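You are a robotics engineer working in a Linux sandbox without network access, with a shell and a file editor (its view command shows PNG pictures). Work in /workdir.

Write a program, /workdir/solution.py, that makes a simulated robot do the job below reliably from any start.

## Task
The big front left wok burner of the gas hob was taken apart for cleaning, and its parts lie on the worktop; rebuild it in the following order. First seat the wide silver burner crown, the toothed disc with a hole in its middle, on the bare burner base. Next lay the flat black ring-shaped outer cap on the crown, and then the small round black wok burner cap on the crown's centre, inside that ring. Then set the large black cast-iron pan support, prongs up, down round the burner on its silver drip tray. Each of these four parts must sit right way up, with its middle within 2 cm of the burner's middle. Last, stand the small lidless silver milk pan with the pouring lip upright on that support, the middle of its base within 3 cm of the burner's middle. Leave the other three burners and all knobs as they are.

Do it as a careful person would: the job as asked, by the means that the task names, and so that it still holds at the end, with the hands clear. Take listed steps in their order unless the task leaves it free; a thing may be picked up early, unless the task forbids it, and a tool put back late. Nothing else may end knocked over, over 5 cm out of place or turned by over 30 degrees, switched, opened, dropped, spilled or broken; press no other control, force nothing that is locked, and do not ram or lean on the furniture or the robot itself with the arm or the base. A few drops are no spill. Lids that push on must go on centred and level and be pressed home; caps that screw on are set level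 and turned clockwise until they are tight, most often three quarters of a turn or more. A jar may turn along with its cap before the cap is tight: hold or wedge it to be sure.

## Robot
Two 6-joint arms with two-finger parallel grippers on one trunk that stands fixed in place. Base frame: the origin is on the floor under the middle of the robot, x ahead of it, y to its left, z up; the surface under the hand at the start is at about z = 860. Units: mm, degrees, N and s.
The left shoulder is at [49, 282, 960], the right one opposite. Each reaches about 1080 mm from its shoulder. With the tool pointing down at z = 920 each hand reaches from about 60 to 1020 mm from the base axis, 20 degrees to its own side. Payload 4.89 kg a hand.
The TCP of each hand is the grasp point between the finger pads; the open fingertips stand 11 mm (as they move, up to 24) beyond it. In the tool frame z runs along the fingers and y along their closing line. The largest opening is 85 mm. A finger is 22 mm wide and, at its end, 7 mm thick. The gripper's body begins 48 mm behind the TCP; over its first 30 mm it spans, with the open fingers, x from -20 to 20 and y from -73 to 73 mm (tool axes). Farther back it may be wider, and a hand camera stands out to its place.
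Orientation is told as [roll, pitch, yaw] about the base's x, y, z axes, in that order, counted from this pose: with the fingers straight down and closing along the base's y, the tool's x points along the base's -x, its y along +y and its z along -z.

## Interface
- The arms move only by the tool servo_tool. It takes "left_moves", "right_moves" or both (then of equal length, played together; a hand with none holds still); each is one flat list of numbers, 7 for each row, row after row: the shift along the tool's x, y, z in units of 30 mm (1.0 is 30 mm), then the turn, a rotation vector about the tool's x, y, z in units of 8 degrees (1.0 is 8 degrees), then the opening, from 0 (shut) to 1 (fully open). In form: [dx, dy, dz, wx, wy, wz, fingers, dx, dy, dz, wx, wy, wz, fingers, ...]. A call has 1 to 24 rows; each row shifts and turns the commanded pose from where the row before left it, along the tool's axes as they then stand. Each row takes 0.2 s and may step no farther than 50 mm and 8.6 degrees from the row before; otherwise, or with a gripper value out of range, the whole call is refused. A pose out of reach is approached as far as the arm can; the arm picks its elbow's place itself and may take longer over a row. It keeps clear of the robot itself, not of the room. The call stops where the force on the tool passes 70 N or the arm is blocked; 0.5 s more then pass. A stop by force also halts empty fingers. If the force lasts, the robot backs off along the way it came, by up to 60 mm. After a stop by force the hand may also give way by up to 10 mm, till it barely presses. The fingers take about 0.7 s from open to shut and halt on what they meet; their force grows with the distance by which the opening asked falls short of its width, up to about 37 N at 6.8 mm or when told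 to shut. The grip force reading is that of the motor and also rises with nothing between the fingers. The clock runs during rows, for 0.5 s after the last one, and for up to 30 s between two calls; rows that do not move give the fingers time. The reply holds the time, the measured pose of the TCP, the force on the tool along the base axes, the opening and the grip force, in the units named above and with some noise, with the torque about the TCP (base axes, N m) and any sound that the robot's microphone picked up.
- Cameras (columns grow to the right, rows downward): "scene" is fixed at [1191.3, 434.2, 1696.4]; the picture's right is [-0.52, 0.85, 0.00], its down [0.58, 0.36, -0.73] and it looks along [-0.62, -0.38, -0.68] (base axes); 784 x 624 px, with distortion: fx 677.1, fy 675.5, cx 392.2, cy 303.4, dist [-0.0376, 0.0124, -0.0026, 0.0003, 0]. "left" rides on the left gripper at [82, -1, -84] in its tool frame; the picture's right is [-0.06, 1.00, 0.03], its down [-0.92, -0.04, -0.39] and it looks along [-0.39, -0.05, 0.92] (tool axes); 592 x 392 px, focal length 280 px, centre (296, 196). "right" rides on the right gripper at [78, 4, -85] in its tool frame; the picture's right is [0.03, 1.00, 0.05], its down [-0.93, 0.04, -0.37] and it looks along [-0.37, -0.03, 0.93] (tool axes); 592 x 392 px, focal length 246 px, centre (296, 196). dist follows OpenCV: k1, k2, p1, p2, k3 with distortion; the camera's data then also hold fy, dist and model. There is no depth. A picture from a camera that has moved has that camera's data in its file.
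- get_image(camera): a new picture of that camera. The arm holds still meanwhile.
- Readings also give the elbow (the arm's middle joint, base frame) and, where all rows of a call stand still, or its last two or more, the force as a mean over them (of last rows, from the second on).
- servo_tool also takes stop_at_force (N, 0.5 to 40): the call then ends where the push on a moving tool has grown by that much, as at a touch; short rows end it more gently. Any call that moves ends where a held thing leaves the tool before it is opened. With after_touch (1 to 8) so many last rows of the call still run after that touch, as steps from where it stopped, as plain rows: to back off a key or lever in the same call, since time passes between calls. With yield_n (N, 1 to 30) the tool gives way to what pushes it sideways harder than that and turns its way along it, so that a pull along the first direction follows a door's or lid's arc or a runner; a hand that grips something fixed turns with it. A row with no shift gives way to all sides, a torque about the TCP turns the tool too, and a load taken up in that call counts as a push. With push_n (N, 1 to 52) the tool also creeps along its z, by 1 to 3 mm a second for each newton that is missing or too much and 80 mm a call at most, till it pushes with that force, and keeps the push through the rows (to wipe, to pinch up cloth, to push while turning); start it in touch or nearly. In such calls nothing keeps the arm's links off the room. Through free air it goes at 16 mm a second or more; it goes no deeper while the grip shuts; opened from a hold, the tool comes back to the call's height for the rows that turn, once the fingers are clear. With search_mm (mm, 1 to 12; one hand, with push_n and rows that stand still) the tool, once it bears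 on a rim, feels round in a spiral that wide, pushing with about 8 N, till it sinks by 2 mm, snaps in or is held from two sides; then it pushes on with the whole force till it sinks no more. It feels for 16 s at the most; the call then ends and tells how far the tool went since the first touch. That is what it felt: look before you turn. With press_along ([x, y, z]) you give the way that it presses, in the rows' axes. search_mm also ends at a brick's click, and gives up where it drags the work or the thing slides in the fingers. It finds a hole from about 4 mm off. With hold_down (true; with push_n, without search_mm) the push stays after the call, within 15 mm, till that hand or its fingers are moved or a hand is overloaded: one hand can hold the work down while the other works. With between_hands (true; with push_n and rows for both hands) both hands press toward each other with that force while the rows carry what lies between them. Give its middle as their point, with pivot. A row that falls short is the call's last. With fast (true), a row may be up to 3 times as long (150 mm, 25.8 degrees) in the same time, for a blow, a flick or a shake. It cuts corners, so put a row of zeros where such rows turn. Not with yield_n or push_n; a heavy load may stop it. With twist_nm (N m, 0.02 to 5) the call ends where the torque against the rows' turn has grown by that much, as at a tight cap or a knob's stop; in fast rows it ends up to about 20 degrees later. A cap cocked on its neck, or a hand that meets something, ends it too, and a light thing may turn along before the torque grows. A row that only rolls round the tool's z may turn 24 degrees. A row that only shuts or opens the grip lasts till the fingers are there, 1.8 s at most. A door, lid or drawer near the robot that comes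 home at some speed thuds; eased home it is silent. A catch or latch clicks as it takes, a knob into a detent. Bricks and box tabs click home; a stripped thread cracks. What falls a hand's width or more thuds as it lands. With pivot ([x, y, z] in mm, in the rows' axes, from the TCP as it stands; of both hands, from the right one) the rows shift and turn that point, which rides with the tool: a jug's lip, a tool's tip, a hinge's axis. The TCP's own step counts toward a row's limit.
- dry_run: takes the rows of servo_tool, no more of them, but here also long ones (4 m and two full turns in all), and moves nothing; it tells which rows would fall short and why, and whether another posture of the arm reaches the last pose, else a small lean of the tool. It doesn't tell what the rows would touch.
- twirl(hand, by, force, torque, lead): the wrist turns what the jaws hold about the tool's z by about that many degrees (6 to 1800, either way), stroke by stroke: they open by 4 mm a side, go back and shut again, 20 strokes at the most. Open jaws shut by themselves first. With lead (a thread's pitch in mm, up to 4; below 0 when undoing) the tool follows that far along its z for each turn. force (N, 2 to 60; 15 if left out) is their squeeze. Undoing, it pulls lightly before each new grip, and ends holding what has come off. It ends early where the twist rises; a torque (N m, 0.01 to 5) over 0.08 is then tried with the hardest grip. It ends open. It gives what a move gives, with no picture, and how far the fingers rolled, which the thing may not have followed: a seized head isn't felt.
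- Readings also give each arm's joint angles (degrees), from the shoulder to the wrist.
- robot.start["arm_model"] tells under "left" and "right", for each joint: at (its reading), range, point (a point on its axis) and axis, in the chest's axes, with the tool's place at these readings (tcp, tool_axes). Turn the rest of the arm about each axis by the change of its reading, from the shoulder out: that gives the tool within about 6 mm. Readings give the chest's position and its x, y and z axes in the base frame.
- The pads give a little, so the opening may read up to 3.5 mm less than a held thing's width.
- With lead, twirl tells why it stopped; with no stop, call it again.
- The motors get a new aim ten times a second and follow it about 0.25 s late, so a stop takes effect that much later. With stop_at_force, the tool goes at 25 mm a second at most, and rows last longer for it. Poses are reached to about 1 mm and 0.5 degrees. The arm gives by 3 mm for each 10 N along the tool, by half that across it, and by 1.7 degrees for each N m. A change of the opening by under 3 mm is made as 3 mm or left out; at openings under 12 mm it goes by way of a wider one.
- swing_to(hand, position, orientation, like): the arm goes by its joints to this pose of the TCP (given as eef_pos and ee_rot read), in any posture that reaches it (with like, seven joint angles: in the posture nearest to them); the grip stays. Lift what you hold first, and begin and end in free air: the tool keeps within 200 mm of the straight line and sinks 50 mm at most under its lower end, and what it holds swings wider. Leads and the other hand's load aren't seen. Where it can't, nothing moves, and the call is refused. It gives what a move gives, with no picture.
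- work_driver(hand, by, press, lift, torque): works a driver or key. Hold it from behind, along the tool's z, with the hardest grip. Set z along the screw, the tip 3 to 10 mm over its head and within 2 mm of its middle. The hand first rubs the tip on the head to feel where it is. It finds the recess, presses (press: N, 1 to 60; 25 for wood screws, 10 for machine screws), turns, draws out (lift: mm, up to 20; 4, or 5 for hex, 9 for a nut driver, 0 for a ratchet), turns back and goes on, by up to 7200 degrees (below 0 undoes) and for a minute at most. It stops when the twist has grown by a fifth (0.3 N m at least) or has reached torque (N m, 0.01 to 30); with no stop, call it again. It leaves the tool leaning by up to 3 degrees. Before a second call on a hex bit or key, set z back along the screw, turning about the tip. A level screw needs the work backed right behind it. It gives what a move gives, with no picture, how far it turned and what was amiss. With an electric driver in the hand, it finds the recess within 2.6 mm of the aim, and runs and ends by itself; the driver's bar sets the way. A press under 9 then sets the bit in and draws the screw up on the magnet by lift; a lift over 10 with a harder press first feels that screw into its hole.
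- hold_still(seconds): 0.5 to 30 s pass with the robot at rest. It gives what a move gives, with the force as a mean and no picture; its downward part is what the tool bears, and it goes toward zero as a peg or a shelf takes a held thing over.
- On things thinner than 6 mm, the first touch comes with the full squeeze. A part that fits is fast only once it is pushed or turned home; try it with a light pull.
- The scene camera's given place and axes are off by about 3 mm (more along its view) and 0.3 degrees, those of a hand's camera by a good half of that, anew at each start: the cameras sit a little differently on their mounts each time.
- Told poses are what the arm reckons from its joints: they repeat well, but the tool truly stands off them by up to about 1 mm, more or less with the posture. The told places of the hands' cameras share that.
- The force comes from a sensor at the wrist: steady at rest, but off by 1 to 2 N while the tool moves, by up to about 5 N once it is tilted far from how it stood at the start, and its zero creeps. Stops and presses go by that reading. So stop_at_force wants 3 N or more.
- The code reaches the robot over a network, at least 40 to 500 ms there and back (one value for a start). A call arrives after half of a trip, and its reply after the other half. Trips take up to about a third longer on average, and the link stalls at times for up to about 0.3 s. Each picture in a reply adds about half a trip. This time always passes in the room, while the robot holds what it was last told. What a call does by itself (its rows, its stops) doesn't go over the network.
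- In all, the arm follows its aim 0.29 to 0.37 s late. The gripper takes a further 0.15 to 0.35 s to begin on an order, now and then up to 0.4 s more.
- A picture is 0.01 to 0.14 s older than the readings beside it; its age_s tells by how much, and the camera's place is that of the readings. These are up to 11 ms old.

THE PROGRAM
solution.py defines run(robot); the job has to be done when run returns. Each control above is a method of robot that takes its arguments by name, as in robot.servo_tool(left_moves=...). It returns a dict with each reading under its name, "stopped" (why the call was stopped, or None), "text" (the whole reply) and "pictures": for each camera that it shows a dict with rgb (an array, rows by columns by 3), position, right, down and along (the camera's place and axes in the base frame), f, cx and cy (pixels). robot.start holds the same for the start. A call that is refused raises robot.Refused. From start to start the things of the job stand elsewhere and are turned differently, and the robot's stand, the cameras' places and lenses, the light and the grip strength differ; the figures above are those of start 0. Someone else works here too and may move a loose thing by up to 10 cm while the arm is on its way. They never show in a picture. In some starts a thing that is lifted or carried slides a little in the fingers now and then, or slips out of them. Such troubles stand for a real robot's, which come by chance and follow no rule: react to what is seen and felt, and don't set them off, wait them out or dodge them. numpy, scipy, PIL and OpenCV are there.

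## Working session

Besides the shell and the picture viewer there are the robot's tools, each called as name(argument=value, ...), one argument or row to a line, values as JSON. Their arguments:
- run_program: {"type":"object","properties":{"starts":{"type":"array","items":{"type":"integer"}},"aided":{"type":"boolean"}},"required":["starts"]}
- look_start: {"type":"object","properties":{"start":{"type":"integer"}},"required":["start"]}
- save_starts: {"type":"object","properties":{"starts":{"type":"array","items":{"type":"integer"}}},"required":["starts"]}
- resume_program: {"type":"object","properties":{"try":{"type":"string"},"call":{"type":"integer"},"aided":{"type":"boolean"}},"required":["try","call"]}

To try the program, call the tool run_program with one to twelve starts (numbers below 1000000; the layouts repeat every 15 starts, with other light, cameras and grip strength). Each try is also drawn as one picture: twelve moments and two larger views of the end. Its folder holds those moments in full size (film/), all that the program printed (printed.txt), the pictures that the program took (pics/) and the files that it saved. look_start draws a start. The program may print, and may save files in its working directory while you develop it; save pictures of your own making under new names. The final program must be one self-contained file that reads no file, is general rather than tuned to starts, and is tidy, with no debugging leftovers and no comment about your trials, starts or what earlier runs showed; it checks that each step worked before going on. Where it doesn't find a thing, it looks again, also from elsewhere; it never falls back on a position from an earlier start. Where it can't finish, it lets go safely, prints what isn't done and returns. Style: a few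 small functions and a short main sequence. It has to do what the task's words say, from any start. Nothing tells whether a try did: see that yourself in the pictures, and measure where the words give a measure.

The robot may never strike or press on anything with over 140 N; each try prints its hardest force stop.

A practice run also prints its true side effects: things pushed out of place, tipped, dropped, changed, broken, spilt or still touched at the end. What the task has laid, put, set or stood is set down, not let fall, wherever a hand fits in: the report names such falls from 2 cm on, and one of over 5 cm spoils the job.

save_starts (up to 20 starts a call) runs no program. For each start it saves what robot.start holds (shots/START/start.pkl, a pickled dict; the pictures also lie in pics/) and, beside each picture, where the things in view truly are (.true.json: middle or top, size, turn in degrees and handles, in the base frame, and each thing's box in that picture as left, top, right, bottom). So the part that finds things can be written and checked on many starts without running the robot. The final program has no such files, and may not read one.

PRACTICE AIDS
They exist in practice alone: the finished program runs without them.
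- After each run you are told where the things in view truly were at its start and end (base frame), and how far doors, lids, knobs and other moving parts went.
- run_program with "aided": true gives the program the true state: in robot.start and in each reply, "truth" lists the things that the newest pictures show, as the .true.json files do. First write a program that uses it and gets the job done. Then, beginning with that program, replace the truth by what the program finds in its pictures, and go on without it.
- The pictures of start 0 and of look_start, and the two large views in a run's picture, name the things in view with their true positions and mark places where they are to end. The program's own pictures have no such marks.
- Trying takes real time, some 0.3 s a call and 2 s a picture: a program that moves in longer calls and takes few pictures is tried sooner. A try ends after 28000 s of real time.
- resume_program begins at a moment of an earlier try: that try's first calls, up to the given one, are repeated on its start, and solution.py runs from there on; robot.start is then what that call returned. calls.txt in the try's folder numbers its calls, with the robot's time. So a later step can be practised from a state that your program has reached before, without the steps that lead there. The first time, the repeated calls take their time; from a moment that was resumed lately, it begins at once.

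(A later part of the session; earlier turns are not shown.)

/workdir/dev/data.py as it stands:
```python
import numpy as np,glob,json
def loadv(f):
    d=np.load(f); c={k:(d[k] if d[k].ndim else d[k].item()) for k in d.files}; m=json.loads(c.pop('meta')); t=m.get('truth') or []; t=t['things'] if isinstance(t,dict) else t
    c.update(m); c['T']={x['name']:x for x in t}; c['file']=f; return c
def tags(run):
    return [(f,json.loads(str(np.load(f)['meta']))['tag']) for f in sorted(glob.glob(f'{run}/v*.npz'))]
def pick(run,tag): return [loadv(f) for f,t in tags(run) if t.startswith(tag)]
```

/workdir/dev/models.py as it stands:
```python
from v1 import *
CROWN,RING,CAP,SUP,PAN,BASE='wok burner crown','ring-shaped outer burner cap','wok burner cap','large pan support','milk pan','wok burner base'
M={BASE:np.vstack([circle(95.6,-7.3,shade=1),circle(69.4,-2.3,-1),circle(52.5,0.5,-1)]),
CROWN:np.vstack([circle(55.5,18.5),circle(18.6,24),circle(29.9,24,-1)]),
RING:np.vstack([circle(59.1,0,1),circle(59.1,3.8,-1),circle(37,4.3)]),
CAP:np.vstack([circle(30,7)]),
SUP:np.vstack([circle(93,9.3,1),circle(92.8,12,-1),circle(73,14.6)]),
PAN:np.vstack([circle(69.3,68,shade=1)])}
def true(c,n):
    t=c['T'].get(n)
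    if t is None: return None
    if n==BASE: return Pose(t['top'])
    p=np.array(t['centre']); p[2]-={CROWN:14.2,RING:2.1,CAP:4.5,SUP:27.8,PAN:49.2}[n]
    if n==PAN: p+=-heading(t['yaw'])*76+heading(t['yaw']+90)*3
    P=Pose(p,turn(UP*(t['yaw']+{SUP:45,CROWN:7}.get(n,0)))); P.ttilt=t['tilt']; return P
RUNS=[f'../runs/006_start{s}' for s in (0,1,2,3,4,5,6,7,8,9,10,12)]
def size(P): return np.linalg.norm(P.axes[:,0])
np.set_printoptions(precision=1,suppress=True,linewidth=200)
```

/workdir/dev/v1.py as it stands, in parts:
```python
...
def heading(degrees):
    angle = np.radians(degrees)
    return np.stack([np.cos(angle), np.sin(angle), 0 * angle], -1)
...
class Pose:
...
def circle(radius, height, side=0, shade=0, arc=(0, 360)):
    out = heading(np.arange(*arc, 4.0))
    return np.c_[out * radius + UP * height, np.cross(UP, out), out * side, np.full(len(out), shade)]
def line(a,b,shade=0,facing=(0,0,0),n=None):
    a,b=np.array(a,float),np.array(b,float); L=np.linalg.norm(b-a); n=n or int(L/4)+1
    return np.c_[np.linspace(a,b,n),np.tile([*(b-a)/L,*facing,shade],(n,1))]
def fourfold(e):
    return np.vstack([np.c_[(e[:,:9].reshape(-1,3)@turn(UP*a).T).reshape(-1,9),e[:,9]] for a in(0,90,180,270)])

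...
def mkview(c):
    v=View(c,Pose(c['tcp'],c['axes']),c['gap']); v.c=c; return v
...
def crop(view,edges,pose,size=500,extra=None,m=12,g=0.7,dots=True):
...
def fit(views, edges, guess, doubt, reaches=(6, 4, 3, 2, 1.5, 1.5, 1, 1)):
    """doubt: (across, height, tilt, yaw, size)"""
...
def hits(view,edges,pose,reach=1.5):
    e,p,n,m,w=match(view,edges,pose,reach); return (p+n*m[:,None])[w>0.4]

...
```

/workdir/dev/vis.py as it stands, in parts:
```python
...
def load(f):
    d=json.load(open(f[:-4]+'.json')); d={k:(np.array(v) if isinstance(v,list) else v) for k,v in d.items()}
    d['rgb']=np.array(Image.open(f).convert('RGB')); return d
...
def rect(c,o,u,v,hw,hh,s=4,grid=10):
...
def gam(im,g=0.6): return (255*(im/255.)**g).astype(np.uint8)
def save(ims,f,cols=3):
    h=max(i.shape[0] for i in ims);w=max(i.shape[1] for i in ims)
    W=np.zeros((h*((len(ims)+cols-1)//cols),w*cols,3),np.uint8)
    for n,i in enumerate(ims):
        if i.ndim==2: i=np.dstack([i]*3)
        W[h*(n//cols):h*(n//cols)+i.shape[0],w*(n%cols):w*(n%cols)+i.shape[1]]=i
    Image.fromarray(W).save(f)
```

View /workdir/pics/a.png

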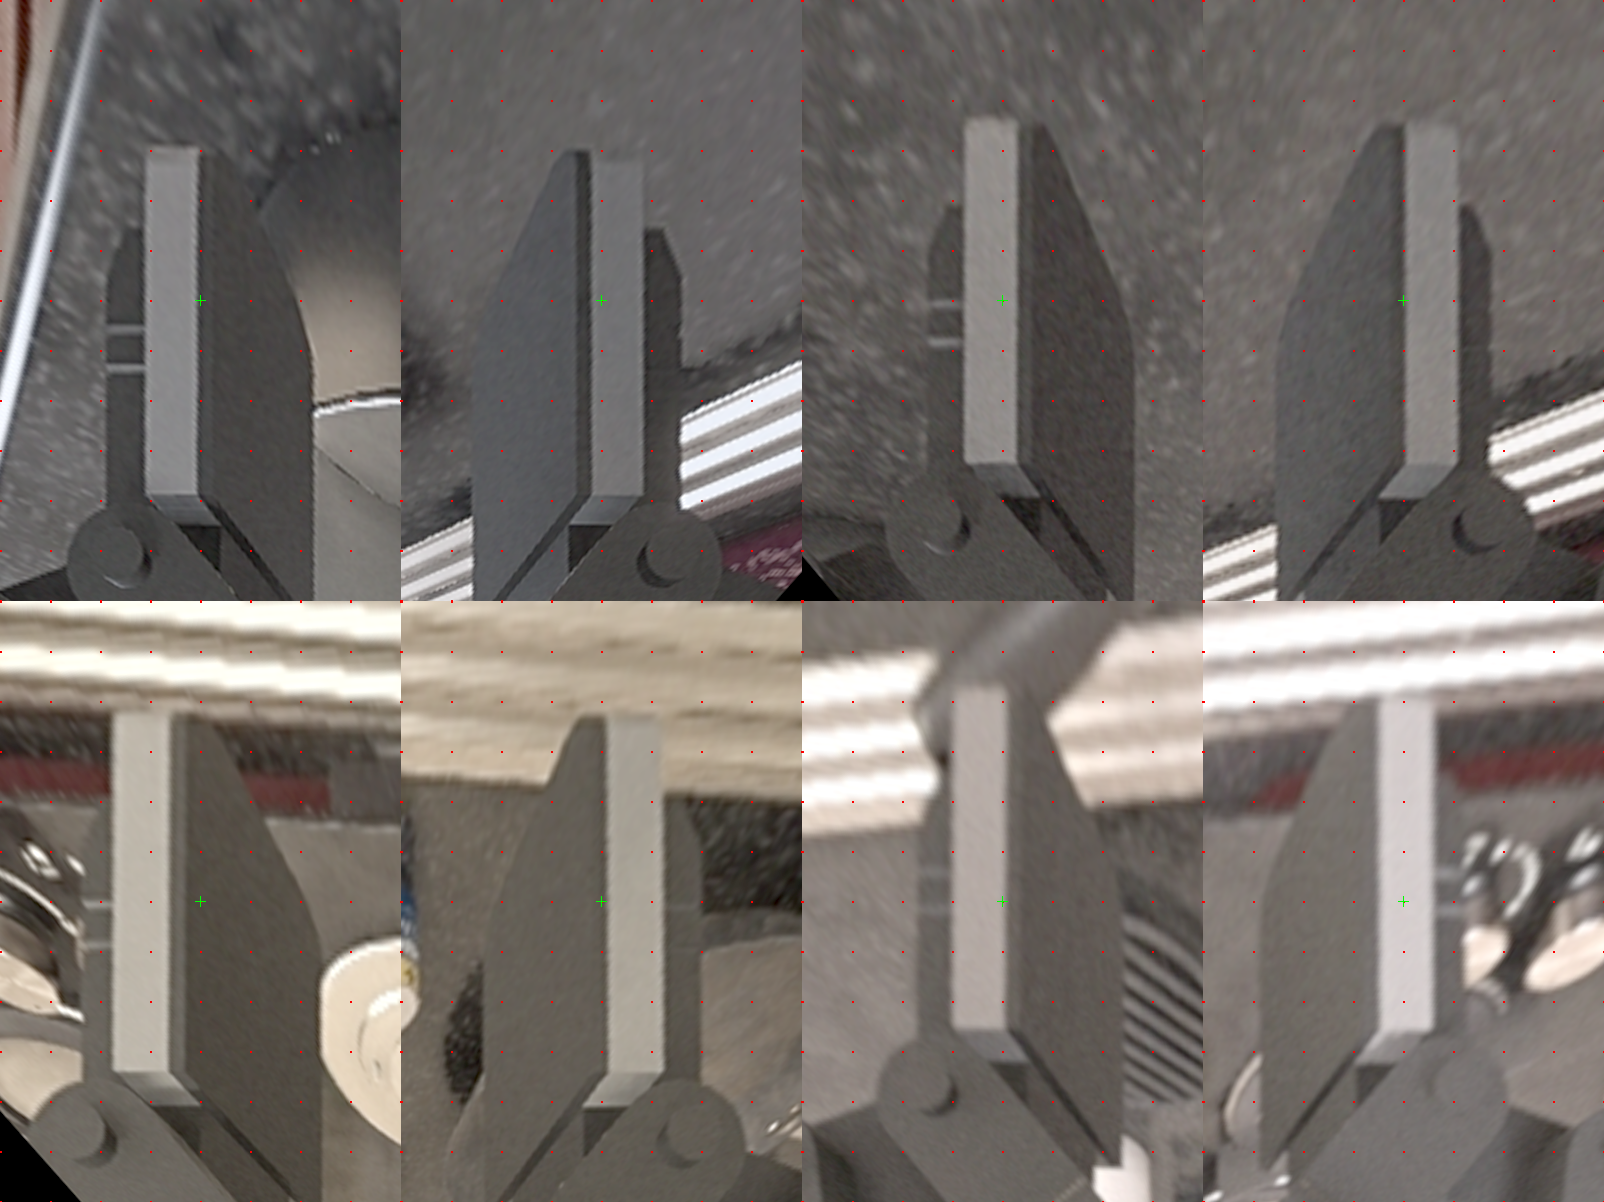

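```bash
cd /workdir/dev && cat >> models.py <<'E'
def polygon(c,shade=0,n=None):
    return np.vstack([line(np.add(a,(np.subtract(b,a))*0.15),np.add(a,np.subtract(b,a)*0.85),shade,n=n) for a,b in zip(c,c[1:]+c[:1])])
def fingers(x=11,y=47,w=2.65,z=-8.5,h=17.3,y0=0):
    return np.vstack([polygon([(x,y0+s*y-w,z-h),(x,y0+s*y+w,z-h),(x,y0+s*y+w,z+h),(x,y0+s*y-w,z+h)],1,10) for s in(1,-1)])
def fingerfit(c,F=None):
    v=mkview(c); v.clear=np.ones_like(v.clear); T=Pose(c['tcp'],c['axes'])
    P,s=fit([v],fingers() if F is None else F,T,(4,4,0,0,0),(12,8,5,3,2,1.5))
    return (T.point-P.point)@T.axes,s
E
cat > t3.py <<'E'
from models import *
from data import *
import pickle
np.set_printoptions(precision=2)
O={}
for r in RUNS:
    cs=[loadv(f) for f,t in tags(r) if t.split()[0] in('survey','base','pair')]
    for side in('left','right'):
        R=[fingerfit(c) for c in cs if c['side']==side and c['gap']>84]
        o=np.array([x[0] for x in R]); m=np.median(o,0); O[r,side]=m
        print(r[-7:],side,m,'mad',np.median(abs(o-m),0),'max',abs(o-m).max(0),'s %.2f'%np.median([x[1] for x in R]),'gap',np.round(np.mean([c['gap'] for c in cs if c['side']==side]),2),'f',[round(c['f']) for c in cs if c['side']==side][0])
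pickle.dump(O,open('off.pkl','wb'))
for n in M:
    R=[];R0=[]
    for r in RUNS:
        cs=pick(r,'base' if n==BASE else 'pair '+n)[:2]
        for c in cs: c['position']=c['position']+c['axes']@O[r,c['side']]
        vs=[mkview(c) for c in cs]; T=true(cs[1],n)
        P,s=fit(vs,M[n],T,(10,10,5,0,3))
        R.append([*(P.point-T.point)@cs[0]['axes'],*np.degrees(P.axes[:2,2]),100*(size(P)-1),s])
    R=np.array(R); print(n[-12:],'mean',R.mean(0),'sd',R.std(0))
E
python t3.py
```

```text
_start0 left [-0.66  0.79  3.92] mad [0.06 0.11 0.1 ] max [0.51 0.31 0.59] s 0.86 gap 85.2 f 280
_start0 right [ 0.35  0.38 -2.55] mad [0.08 0.11 0.12] max [0.41 0.13 0.21] s 0.97 gap 85.3 f 246
_start1 left [-0.3   0.55 -2.02] mad [0.13 0.1  0.18] max [0.43 0.34 0.72] s 0.86 gap 85.16 f 301
_start1 right [ 0.81 -1.41 -0.62] mad [0.12 0.05 0.08] max [0.48 0.15 0.47] s 0.85 gap 85.09 f 259
_start2 left [ 2.3   0.99 -3.11] mad [0.1  0.12 0.14] max [0.54 0.33 0.5 ] s 0.85 gap 85.07 f 277
_start2 right [-0.44 -0.43  0.75] mad [0.05 0.21 0.09] max [0.2  0.26 0.11] s 0.81 gap 85.1 f 277
_start3 left [ 0.07 -0.82  0.59] mad [0.09 0.11 0.08] max [0.4  0.28 0.38] s 0.89 gap 85.2 f 285
_start3 right [-2.27 -0.16 -1.82] mad [0.04 0.11 0.02] max [0.25 0.35 0.61] s 0.72 gap 85.2 f 267
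_start4 left [ 0.49  0.22 -1.24] mad [0.18 0.15 0.19] max [0.41 0.44 0.47] s 0.88 gap 85.1 f 291
_start4 right [-1.58 -1.28 -0.68] mad [0.04 0.11 0.01] max [0.2  0.13 0.23] s 0.95 gap 85.1 f 289
_start5 left [-3.46  0.98  4.18] mad [0.15 0.09 0.12] max [0.44 0.43 0.92] s 0.85 gap 84.95 f 270
_start5 right [ 0.51 -0.15 -3.16] mad [0.1  0.05 0.11] max [0.38 0.07 0.25] s 0.84 gap 85.0 f 250
_start6 left [-2.2   0.34  2.79] mad [0.18 0.08 0.3 ] max [0.55 0.35 0.62] s 0.91 gap 85.13 f 276
_start6 right [-0.59 -1.15  0.92] mad [0.16 0.01 0.01] max [0.36 0.05 0.15] s 0.94 gap 85.2 f 262
_start7 left [ 1.04  2.05 -0.62] mad [0.26 0.17 0.15] max [0.4  0.38 0.5 ] s 0.86 gap 85.0 f 260
_start7 right [ 1.04  1.17 -3.81] mad [0.04 0.1  0.05] max [0.07 0.14 0.13] s 0.86 gap 85.1 f 268
_start8 left [-1.25  1.89  0.15] mad [0.08 0.21 0.17] max [0.36 0.69 0.45] s 0.87 gap 85.2 f 304
_start8 right [ 0.66 -0.91 -1.91] mad [0.02 0.26 0.09] max [0.05 0.39 0.28] s 0.84 gap 85.2 f 288
_start9 left [-2.31  0.69  1.87] mad [0.14 0.15 0.16] max [0.49 0.42 0.56] s 0.87 gap 85.3 f 280
_start9 right [-1.7  -0.05 -0.21] mad [0.02 0.09 0.03] max [0.15 0.13 0.15] s 0.87 gap 85.3 f 256
start10 left [-1.4   2.61  2.72] mad [0.12 0.19 0.16] max [0.22 0.58 0.36] s 0.75 gap 85.1 f 265
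start10 right [-0.03 -0.97 -1.04] mad [0.17 0.02 0.03] max [0.2  0.12 0.2 ] s 0.98 gap 85.1 f 250
start12 left [-2.6  -1.1   2.98] mad [0.24 0.17 0.23] max [0.57 0.52 0.98] s 0.90 gap 84.97 f 245
start12 right [-1.15  1.72 -2.22] mad [0.04 0.06 0.22] max [0.24 0.1  0.24] s 0.87 gap 85.1 f 300
 burner base mean [ 0.85  0.03  0.82 -0.25  0.2  -0.2   0.89] sd [0.52 0.57 0.81 0.16 0.37 0.24 0.02]
burner crown mean [ 0.5  -0.16  0.54  0.14 -0.08  0.05  0.93] sd [0.53 0.48 0.56 0.17 0.22 0.13 0.01]
r burner cap mean [ 0.24 -0.11  1.02 -0.07 -0.21 -0.01  0.97] sd [0.42 0.55 0.62 0.12 0.24 0.19 0.01]
k burner cap mean [ 0.5  -0.03  0.88  0.04  0.13  0.03  0.97] sd [0.49 0.79 0.45 0.26 0.53 0.25 0.01]
 pan support mean [ 0.54 -0.01  0.26  0.09 -0.05 -0.09  0.85] sd [0.45 0.38 0.69 0.18 0.22 0.2  0.02]
milk pan mean [-0.94 -0.75 -2.35 -0.47 -0.12 -0.12  0.77] sd [0.88 1.03 0.82 0.39 0.3  0.29 0.07]
```

```bash
cd /workdir/dev
sed -i 's/def fingers(x=11,y=47,w=2.65,z=-8.5/def fingers(x=10.5,y=47,w=2.65,z=-9.1/' models.py && python t3.py | tail -6 && cat >> models.py <<'E'
import pickle,os
OFF=pickle.load(open('off.pkl','rb')) if os.path.exists('off.pkl') else {}
def cview(c):
    c=dict(c); c['position']=c['position']+c['axes']@OFF[os.path.dirname(c['file']),c['side']]; return mkview(c)
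E
cat > t4.py <<'E'
from models import *
from data import *
from vis import save
import sys
np.set_printoptions(precision=1)
M[PAN]=circle(69.3,71,shade=1,arc=(-45,225))
M[SUP]=np.vstack([M[SUP],fourfold(np.vstack([line((51,s*3,55.6),(104,s*3,55.6)) for s in(1,-1)]))])
ims=[]
for n in (CROWN,RING,CAP,SUP,PAN):
  for tag in('held ','over ','down '):
    R=[]
    for r in RUNS:
        c=pick(r,tag+n)[-1]; v=cview(c); T=true(c,n)
        if T is None: continue
        P,s=fit([v],M[n],T,(5,float(sys.argv[1]),3,5 if n==SUP else 0,0),(4,3,2,1.5,1,1))
        R.append([*(P.point-T.point)@c['axes'],P.tilt,T.ttilt,s*10])
        if tag=='over ' and r[-2:] in('t0','t4','t7','t8'): ims.append(crop(v,M[n],P,400,hits(v,M[n],P)))
    R=np.array(R); print(n[-12:],tag,'mean',R.mean(0),'sd',R.std(0))
    if tag=='over ': print(R.T)
save(ims,'../pics/a.png',4)
E
python t4.py 3
```

```text
 burner base mean [ 0.36  0.02  0.19 -0.24  0.18 -0.21  0.89] sd [0.52 0.56 0.81 0.16 0.38 0.24 0.02]
burner crown mean [-0.   -0.16 -0.05  0.13 -0.09  0.05  0.94] sd [0.53 0.48 0.55 0.15 0.22 0.13 0.01]
r burner cap mean [-0.26 -0.11  0.42 -0.07 -0.19 -0.01  0.97] sd [0.42 0.55 0.63 0.11 0.23 0.2  0.01]
k burner cap mean [ 0.01 -0.03  0.26 -0.02  0.15 -0.    0.97] sd [0.48 0.78 0.44 0.21 0.54 0.24 0.01]
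 pan support mean [ 0.04  0.   -0.36  0.11 -0.04 -0.1   0.85] sd [0.45 0.38 0.7  0.2  0.23 0.2  0.02]
milk pan mean [-1.41 -0.76 -2.98 -0.45 -0.12 -0.13  0.77] sd [0.91 1.02 0.79 0.4  0.31 0.28 0.07]
burner crown held  mean [0.  0.1 0.1 0.5 0.2 7.8] sd [0.4 0.4 0.4 0.2 0.4 0.4]
burner crown over  mean [ 0.1 -0.1  0.3  0.6  0.5  7.4] sd [0.4 0.5 0.3 0.2 0.5 0.4]
[[-0.8  0.1  0.7 -0.6  0.2 -0.2 -0.   0.3  0.2  0.3 -0.2  0.8]
 [ 0.3  0.2  0.1 -0.4 -1.5 -0.4  0.5  0.2 -0.1 -0.2  0.7 -0.2]
 [ 0.5  0.1  0.7 -0.3  0.2  0.6  0.8  0.7 -0.1  0.2  0.4 -0.1]
 [ 0.7  0.2  0.6  0.9  0.9  0.5  0.6  0.5  0.5  0.3  0.4  0.8]
 [ 1.   1.   0.   1.   1.   1.   0.   0.   0.   1.   0.   0. ]
 [ 7.7  7.2  7.6  7.4  7.2  7.   7.5  7.9  7.3  7.8  6.6  8.2]]
burner crown down  mean [-0.2 -0.1 -0.3  0.7  0.4  7.3] sd [0.4 0.6 0.4 0.3 0.5 0.5]
r burner cap held  mean [0.2 0.  0.1 0.5 0.3 8.4] sd [0.5 0.6 0.5 0.9 1.1 0.6]
r burner cap over  mean [ 0.3 -0.2  0.1  0.8  0.7  7.9] sd [0.5 0.7 0.5 0.9 1.1 0.4]
[[-0.5  0.3  0.8 -0.1  0.6 -0.2  0.9 -0.2  0.   0.6  0.   0.9]
 [ 1.2  0.2  0.  -0.7 -1.  -0.8  0.3  1.  -0.5 -0.9 -0.8 -0.2]
 [ 0.9 -0.4  0.8 -0.3 -0.1  0.1  0.9 -0.1 -0.5  0.8 -0.4 -0.1]
 [ 0.5  0.7  0.8  0.8  0.3  0.4  0.7  0.5  0.7  3.8  0.2  0.7]
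 [ 0.   0.   1.   1.   0.   0.   0.   0.   1.   4.   0.   1. ]
 [ 8.2  6.7  7.9  7.5  7.8  8.   7.9  8.6  7.8  7.7  8.   8.2]]
r burner cap down  mean [ 0.3 -0.1  0.4  1.9  1.8  7.6] sd [0.4 0.6 0.5 1.8 1.9 0.4]
k burner cap held  mean [ 0.1 -0.1  0.2  0.6  0.1  9.4] sd [0.6 0.7 0.5 0.3 0.3 0.3]
k burner cap over  mean [ 0.1  0.  -0.   1.1  0.5  8.5] sd [0.6 0.6 0.6 0.8 1.1 0.5]
[[ 1.3  0.1 -0.4 -0.6  0.7 -0.3  0.1  0.2 -0.3  0.9 -0.5  0. ]
 [ 0.8  0.6  0.5 -0.2 -0.5 -0.   0.1  0.2 -1.3  0.4  0.3 -0.7]
 [-0.7  0.   0.4  0.1 -0.8  0.6  1.2 -1.  -0.  -0.5  0.4  0. ]
 [ 0.2  0.5  1.   1.1  0.1  0.9  0.2  2.   0.9  2.9  0.9  2. ]
 [ 0.   1.   1.   0.   0.   0.   0.   0.   0.   4.   0.   0. ]
 [ 8.2  8.7  8.7  8.4  8.   8.3  7.5  8.3  8.8  8.4  9.   9.8]]
k burner cap down  mean [ 0.1  0.1 -0.1  0.9  0.6  9. ] sd [0.5 0.5 0.8 0.7 0.9 0.5]
 pan support held  mean [ 0.1  0.3 -0.6  0.3  0.1  6.5] sd [0.5 0.3 0.5 0.2 0.3 0.3]
 pan support over  mean [ 0.3 -0.1 -0.4  0.5  0.3  6.6] sd [0.6 0.5 0.6 0.2 0.5 0.3]
[[-0.6  0.3  0.   0.4  1.   0.1 -0.6  0.4  1.2  0.2  0.   1.1]
 [ 0.4  0.   0.2 -0.8 -1.3  0.1  0.2  0.5 -0.5  0.3 -0.3 -0.3]
 [ 0.3 -0.8 -0.1 -0.5 -1.2 -0.1  0.6 -0.8 -1.3  0.3 -0.8 -0.5]
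 [ 0.5  0.6  0.9  0.1  0.9  0.5  0.5  0.3  0.2  0.2  0.8  0.5]
 [ 0.   0.   1.   0.   1.   0.   1.   0.   0.   0.   1.   0. ]
 [ 6.5  7.   6.5  6.9  6.4  6.2  6.4  7.2  6.4  6.4  6.4  6.3]]
 pan support down  mean [-0.2 -0.1 -0.4  0.9  1.8  5.6] sd [0.6 0.5 0.5 0.6 2.6 0.8]
milk pan held  mean [-0.6 -0.1 -0.1  1.   0.3  7.6] sd [0.6 2.  0.8 1.  0.5 1.1]
milk pan over  mean [-0.4  0.1 -0.8  0.8  0.9  8.4] sd [0.9 1.2 0.8 0.5 0.8 1.9]
[[-1.6 -0.2 -2.5 -0.2 -0.7  0.4 -0.7  0.2  0.5 -0.3 -0.5  0.6]
 [-2.6 -0.5 -0.8  1.7 -0.1  0.5  0.1 -0.3  0.5 -0.2  0.3  2.4]
 [-0.6 -0.8 -0.2 -1.7 -0.2 -0.8  0.3  0.1 -1.1 -0.4 -1.  -2.9]
 [ 2.   0.5  0.6  0.2  0.3  0.6  0.6  0.9  1.1  1.   0.5  1.8]
 [ 3.   0.   1.   1.   0.   1.   1.   1.   1.   1.   1.   0. ]
 [ 7.1  9.5  9.2  9.6  9.   9.6  8.2  8.5  8.7  9.7  9.2  2.6]]
milk pan down  mean [ 0.4  0.7 -0.8  1.   1.5  8.6] sd [0.9 0.9 0.7 0.8 1.2 1.8]
```

View /workdir/pics/a.png

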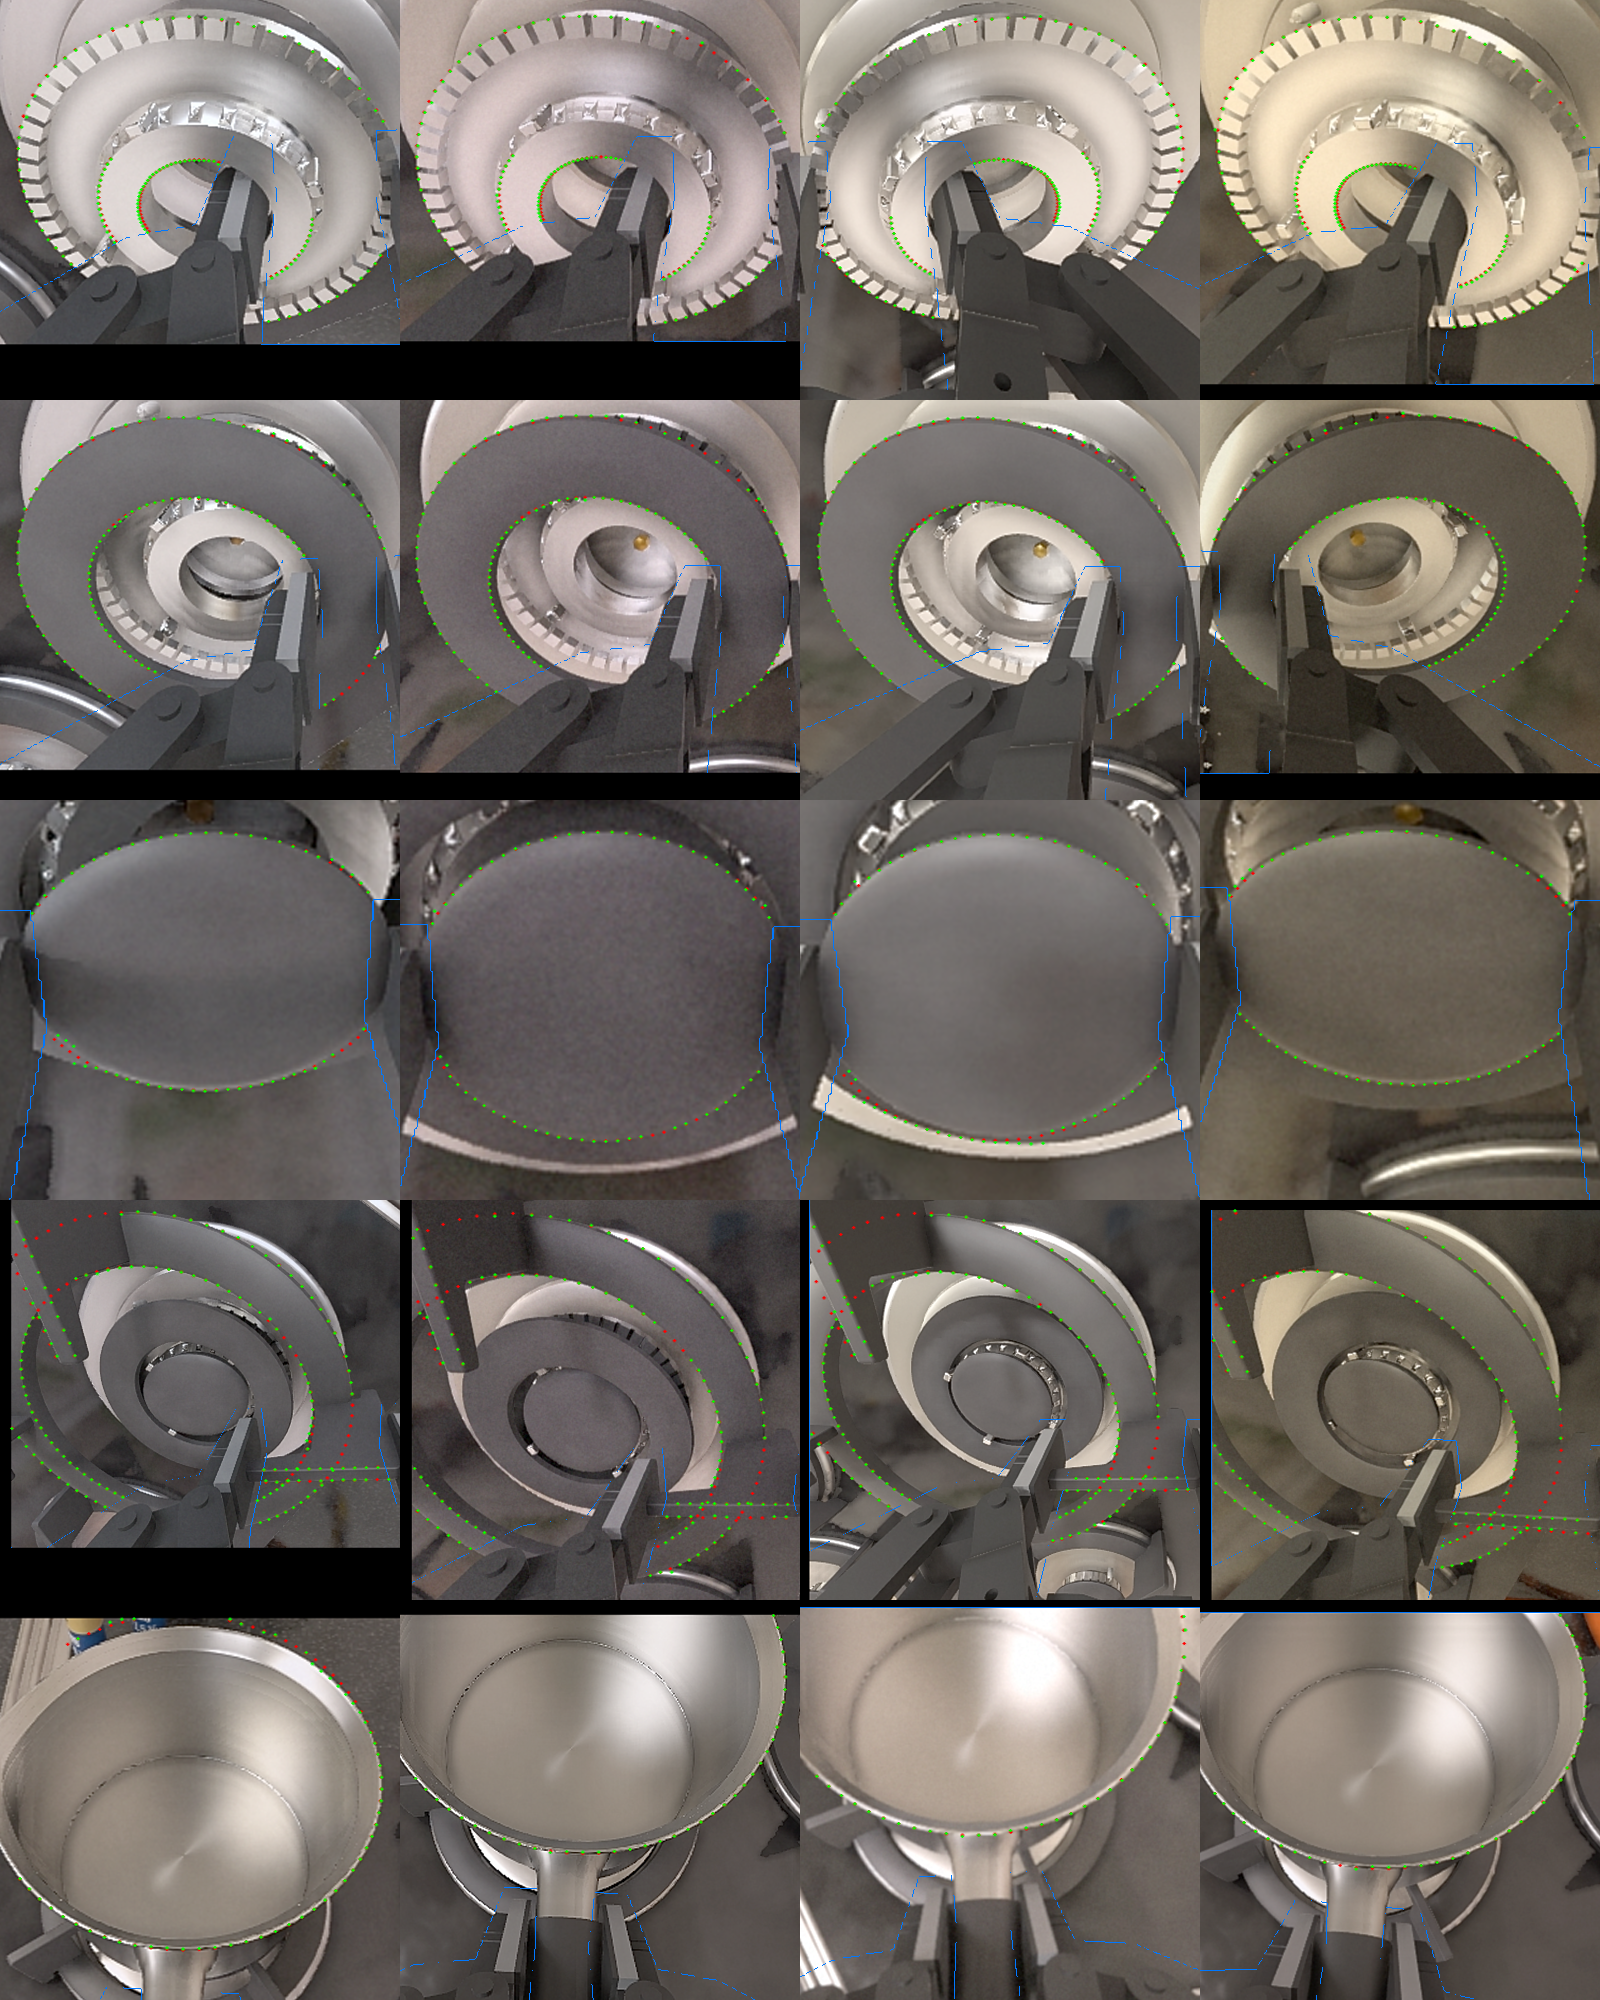

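```bash
cd /workdir/dev && python - <<'E'
from models import *
from data import *
from vis import save,rect,gam
ims=[]; E=circle(69.3,71,shade=1,arc=(-45,225)); acc=[0,0];N=0
for r in RUNS:
    cs=pick(r,'pair milk')[:2]; vs=[cview(c) for c in cs]
    P,s=fit(vs,E,true(cs[1],PAN),(10,10,0.1,0,0))
    for v in vs:
        A=P.axes; a=np.radians(14)
        acc[0]=acc[0]+gam(rect(v.c,P(np.array([0,0,71])),A[:,0],-A[:,1],90,90,4,10)).astype(float)
        i=gam(rect(v.c,P(np.array([150,0,73])),A@[1,0,np.tan(a)],-A[:,1],90,30,4,10))
        acc[1]=acc[1]+i.astype(float); N+=1
        if N in(3,11): ims.append(i)
out=[(acc[0]/N).astype(np.uint8),np.vstack([(acc[1]/N).astype(np.uint8)]+ims)]
for r in RUNS[4],RUNS[7]:
    cs=pick(r,'placed wok burner crown')[:2]; vs=[cview(c) for c in cs]
    P,s=fit(vs,M[CROWN],true(cs[1],CROWN),(10,10,3,0,0),(2,1.5,1,1)); A=P.axes
    out.append(rect(vs[0].c,P(np.array([0,0,28])),A[:,0],-A[:,1],45,45,8,5))
save(out,'../pics/a.png',2)
E
```

```text
(no output)
```

View /workdir/pics/a.png

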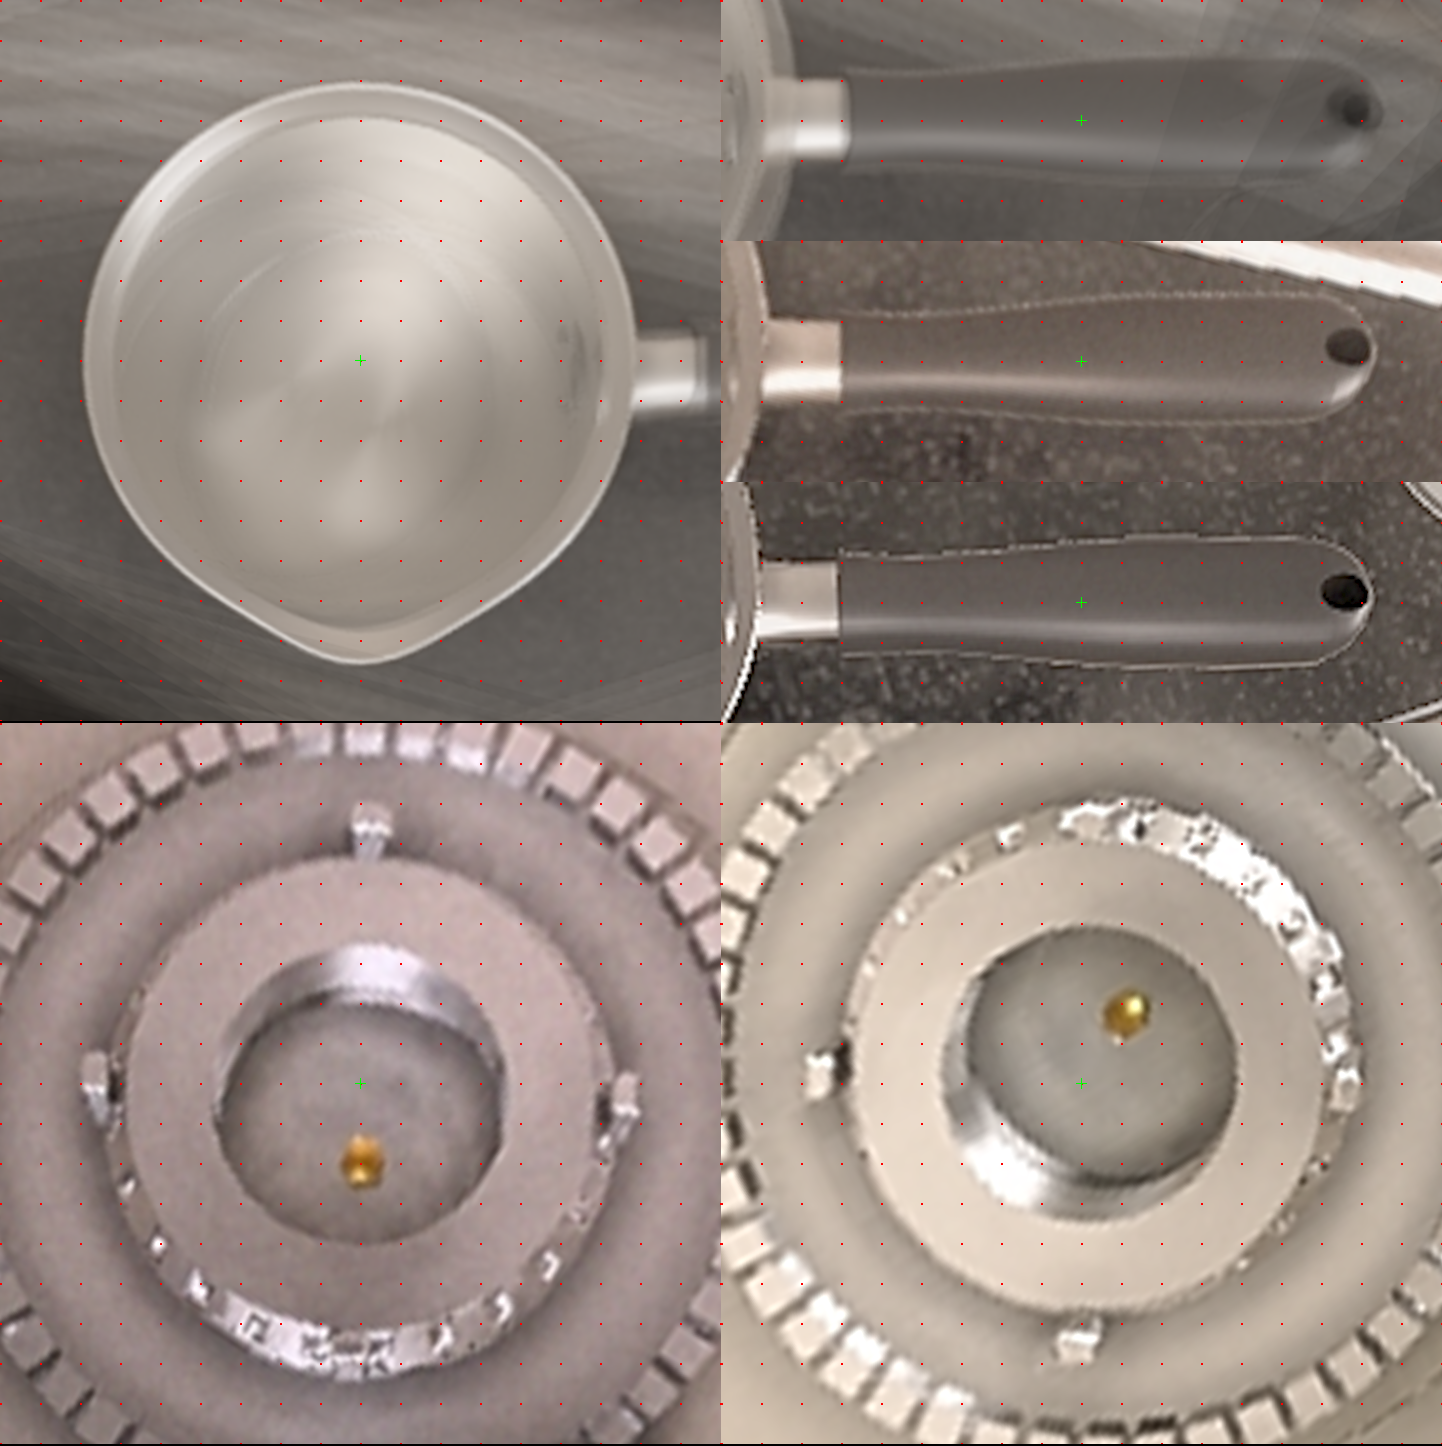

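```bash
cd /workdir && for s in 0 1 2 3 4 5 6 7 8 9 10 12; do echo -n "$s: "; awk '/===== wok burner crown/,/RESULT/' runs/006_start$s/log.txt | grep -E "^plan|RESULT" | tail -2 | cut -c1-70 | tr '\n' ' '; echo; done; grep -h -B3 LOST runs/006_start*/log.txt | grep -E "^(lift|LOST)" | cut -c1-140; cd dev; python - <<'E'
from models import *
from data import *
from vis import save,rect,gam
ims=[]
for r in RUNS[0],RUNS[7]:
    for c in pick(r,'base')+pick(r,'down wok burner crown'):
        v=cview(c); B=true(pick(r,'base')[0],BASE)
        ims.append(rect(v.c,B.point+heading(-116)*55,[0,1,0],[1,0,0],30,25,8,10))
save(ims,'../pics/a.png',3)
E
```

```text
0: plan left (-90, 0, np.float64(436.0), np.int64(145)) tilt 0 [454.  104 RESULT rner crown lean 0 off [0. 3.] touch dz 3.8 end [0.  4.  2.8] ti 
1: plan left (-90, 0, np.float64(89.0), np.int64(90)) tilt 0 [562.  249.  RESULT rner crown lean 0 off [1. 3.] touch dz 3.8 end [2.  4.  2.8] ti 
2: plan left (-90, 0, np.float64(446.0), np.int64(110)) tilt 0 [623.  165 RESULT rner crown lean 0 off [-2. -2.] touch dz 3.8 end [-2.  -2.   1. 
3: plan left (90, 0, np.float64(-82.0), np.int64(265)) tilt 0 [591.  361. RESULT rner crown lean 0 off [1. 3.] touch dz 3.8 end [2.  2.  2.8] ti 
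4: plan left (-90, 0, np.float64(81.0), np.int64(90)) tilt 0 [517.  190.  RESULT rner crown lean 0 off [ 0. -1.] touch dz 1.8 end [0.  0.  0.8]  
5: plan left (-90, 0, np.float64(71.0), np.int64(145)) tilt 0 [547.  118. RESULT rner crown lean 0 off [-1.  0.] touch dz 0.8 end [-1.   0.   0. 
6: plan left (90, 0, np.float64(254.0), np.int64(265)) tilt 0 [511.  187. RESULT rner crown lean 0 off [ 2. -4.] touch dz 3.8 end [ 3.  -4.   2. 
7: plan left (90, 0, np.float64(246.0), np.int64(265)) tilt 0 [480.  138. RESULT rner crown lean 0 off [0. 1.] touch dz 0.8 end [ 1.   1.  -0.2] 
8: plan left (-90, 0, np.float64(84.0), np.int64(120)) tilt 0 [464.  201. RESULT rner crown lean 0 off [-1.  1.] touch dz 0.8 end [-1.   1.  -0. 
9: plan left (-90, 0, np.float64(74.0), np.int64(115)) tilt 0 [574.  144. RESULT rner crown lean 0 off [-1.  2.] touch dz 3.8 end [-2.   2.   2. 
10: plan left (-90, 15, np.float64(427.0), np.int64(80)) tilt 0 [577.   17 RESULT rner crown lean 15 off [-1. -4.] touch dz 3.8 end [-1.  -4.   2 
12: plan left (-90, 0, np.float64(75.0), np.int64(155)) tilt 0 [536.  142. RESULT rner crown lean 0 off [1. 2.] touch dz 4.8 end [1.  2.  2.8] ti 
lift 81.5 [460.5 -67.8 901.9] F [ 0.1  0.2 -1.7] gap 25.7 93.6 | TRUE [492.0, -33.0, 879.0] 78.0 tilt 0
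LOST 87.6 [536.4  -7.8 997.1] F [-0.2  0.1 -0.6] gap 0.0 74.6 | TRUE [618.0, -25.0, 865.0] -10.0 tilt 0
lift 107.3 [597.4 -68.2 901.9] F [ 0.1  0.3 -2.1] gap 22.8 93.6 | TRUE [617.0, -26.0, 879.0] -10.0 tilt 0
LOST 111.4 [597.6 -68.  980.4] F [ 0.4  0.4 -1. ] gap 0.0 74.8 | TRUE [619.0, -24.0, 865.0] -3.0 tilt 0
lift 244.2 [ 675.4 -414.3  940.8] F [ 1.3 -0.8 -5.4] gap 24.8 93.7 | TRUE [667.0, -387.0, 926.0] -79.0 tilt 0
LOST 248.2 [ 675.7 -414.6 1010.2] F [ 1.2 -0.9 -1.4] gap 0.0 74.7 | TRUE [666.0, -384.0, 912.0] -80.0 tilt 0
lift 268.4 [ 674.2 -411.   941. ] F [ 1.6 -0.8 -5.6] gap 24.8 93.7 | TRUE [666.0, -384.0, 926.0] -80.0 tilt 0
LOST 272.9 [ 674.1 -411.4 1057.5] F [ 1.3 -0.7 -2. ] gap 0.0 74.7 | TRUE [671.0, -408.0, 912.0] -83.0 tilt 0
lift 105.8 [ 438.7 -217.9  898.7] F [-0.9  0.2 -0.9] gap 59.5 56.9 | TRUE [439.0, -218.0, 881.0] 66.0 tilt 0
LOST 110.8 [ 438.6 -218.1  993.3] F [-0.4 -0.7 -0.5] gap 0.0 43.3 | TRUE [424.0, -225.0, 866.0] 64.0 tilt 0
lift 31.5 [550.1 144.9 911.5] F [-0.1 -0.6 -1.7] gap 37.8 27.8 | TRUE [542.0, 112.0, 896.0] -30.0 tilt 0
LOST 36.9 [ 550.3  145.2 1005.9] F [ 0.3 -0.4  0.5] gap 0.0 21.6 | TRUE [547.0, 118.0, 882.0] -49.0 tilt 0
lift 101.5 [588.2 -48.5 906.4] F [-0.1 -0.2 -1.4] gap 22.6 28.6 | TRUE [565.0, -89.0, 884.0] 75.0 tilt 0
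LOST 110.0 [ 771.    72.5 1001.6] F [-0.3 -0.1 -0.2] gap 0.0 21.6 | TRUE [737.0, 16.0, 927.0] 140.0 tilt 0
lift 264.7 [ 507.3 -512.8  945.9] F [-0.1  0.6 -7.9] gap 25.0 27.6 | TRUE [514.0, -485.0, 931.0] -110.0 tilt 0
LOST 270.2 [ 506.3 -513.1 1061.9] F [-0.1 -0.1 -4.3] gap 0.0 21.2 | TRUE [514.0, -483.0, 917.0] -110.0 tilt 0
lift 177.2 [ 667.  -463.8  933.6] F [ 0.6  1.4 -3.8] gap 25.0 47.8 | TRUE [654.0, -438.0, 919.0] -70.0 tilt 0
LOST 181.7 [ 667.1 -463.8 1047.4] F [ 1.4  1.4 -0.2] gap 0.0 33.8 | TRUE [665.0, -456.0, 905.0] -67.0 tilt 0
lift 63.0 [608.6 -99.1 889.2] F [ 0.2  0.1 -1.4] gap 25.5 25.8 | TRUE [636.0, -60.0, 867.0] -64.0 tilt 0
LOST 69.1 [6.949e+02 9.000e-01 9.845e+02] F [ 0.  -0.2  0.1] gap 0.0 20.8 | TRUE [708.0, 22.0, 856.0] -53.0 tilt 4
```

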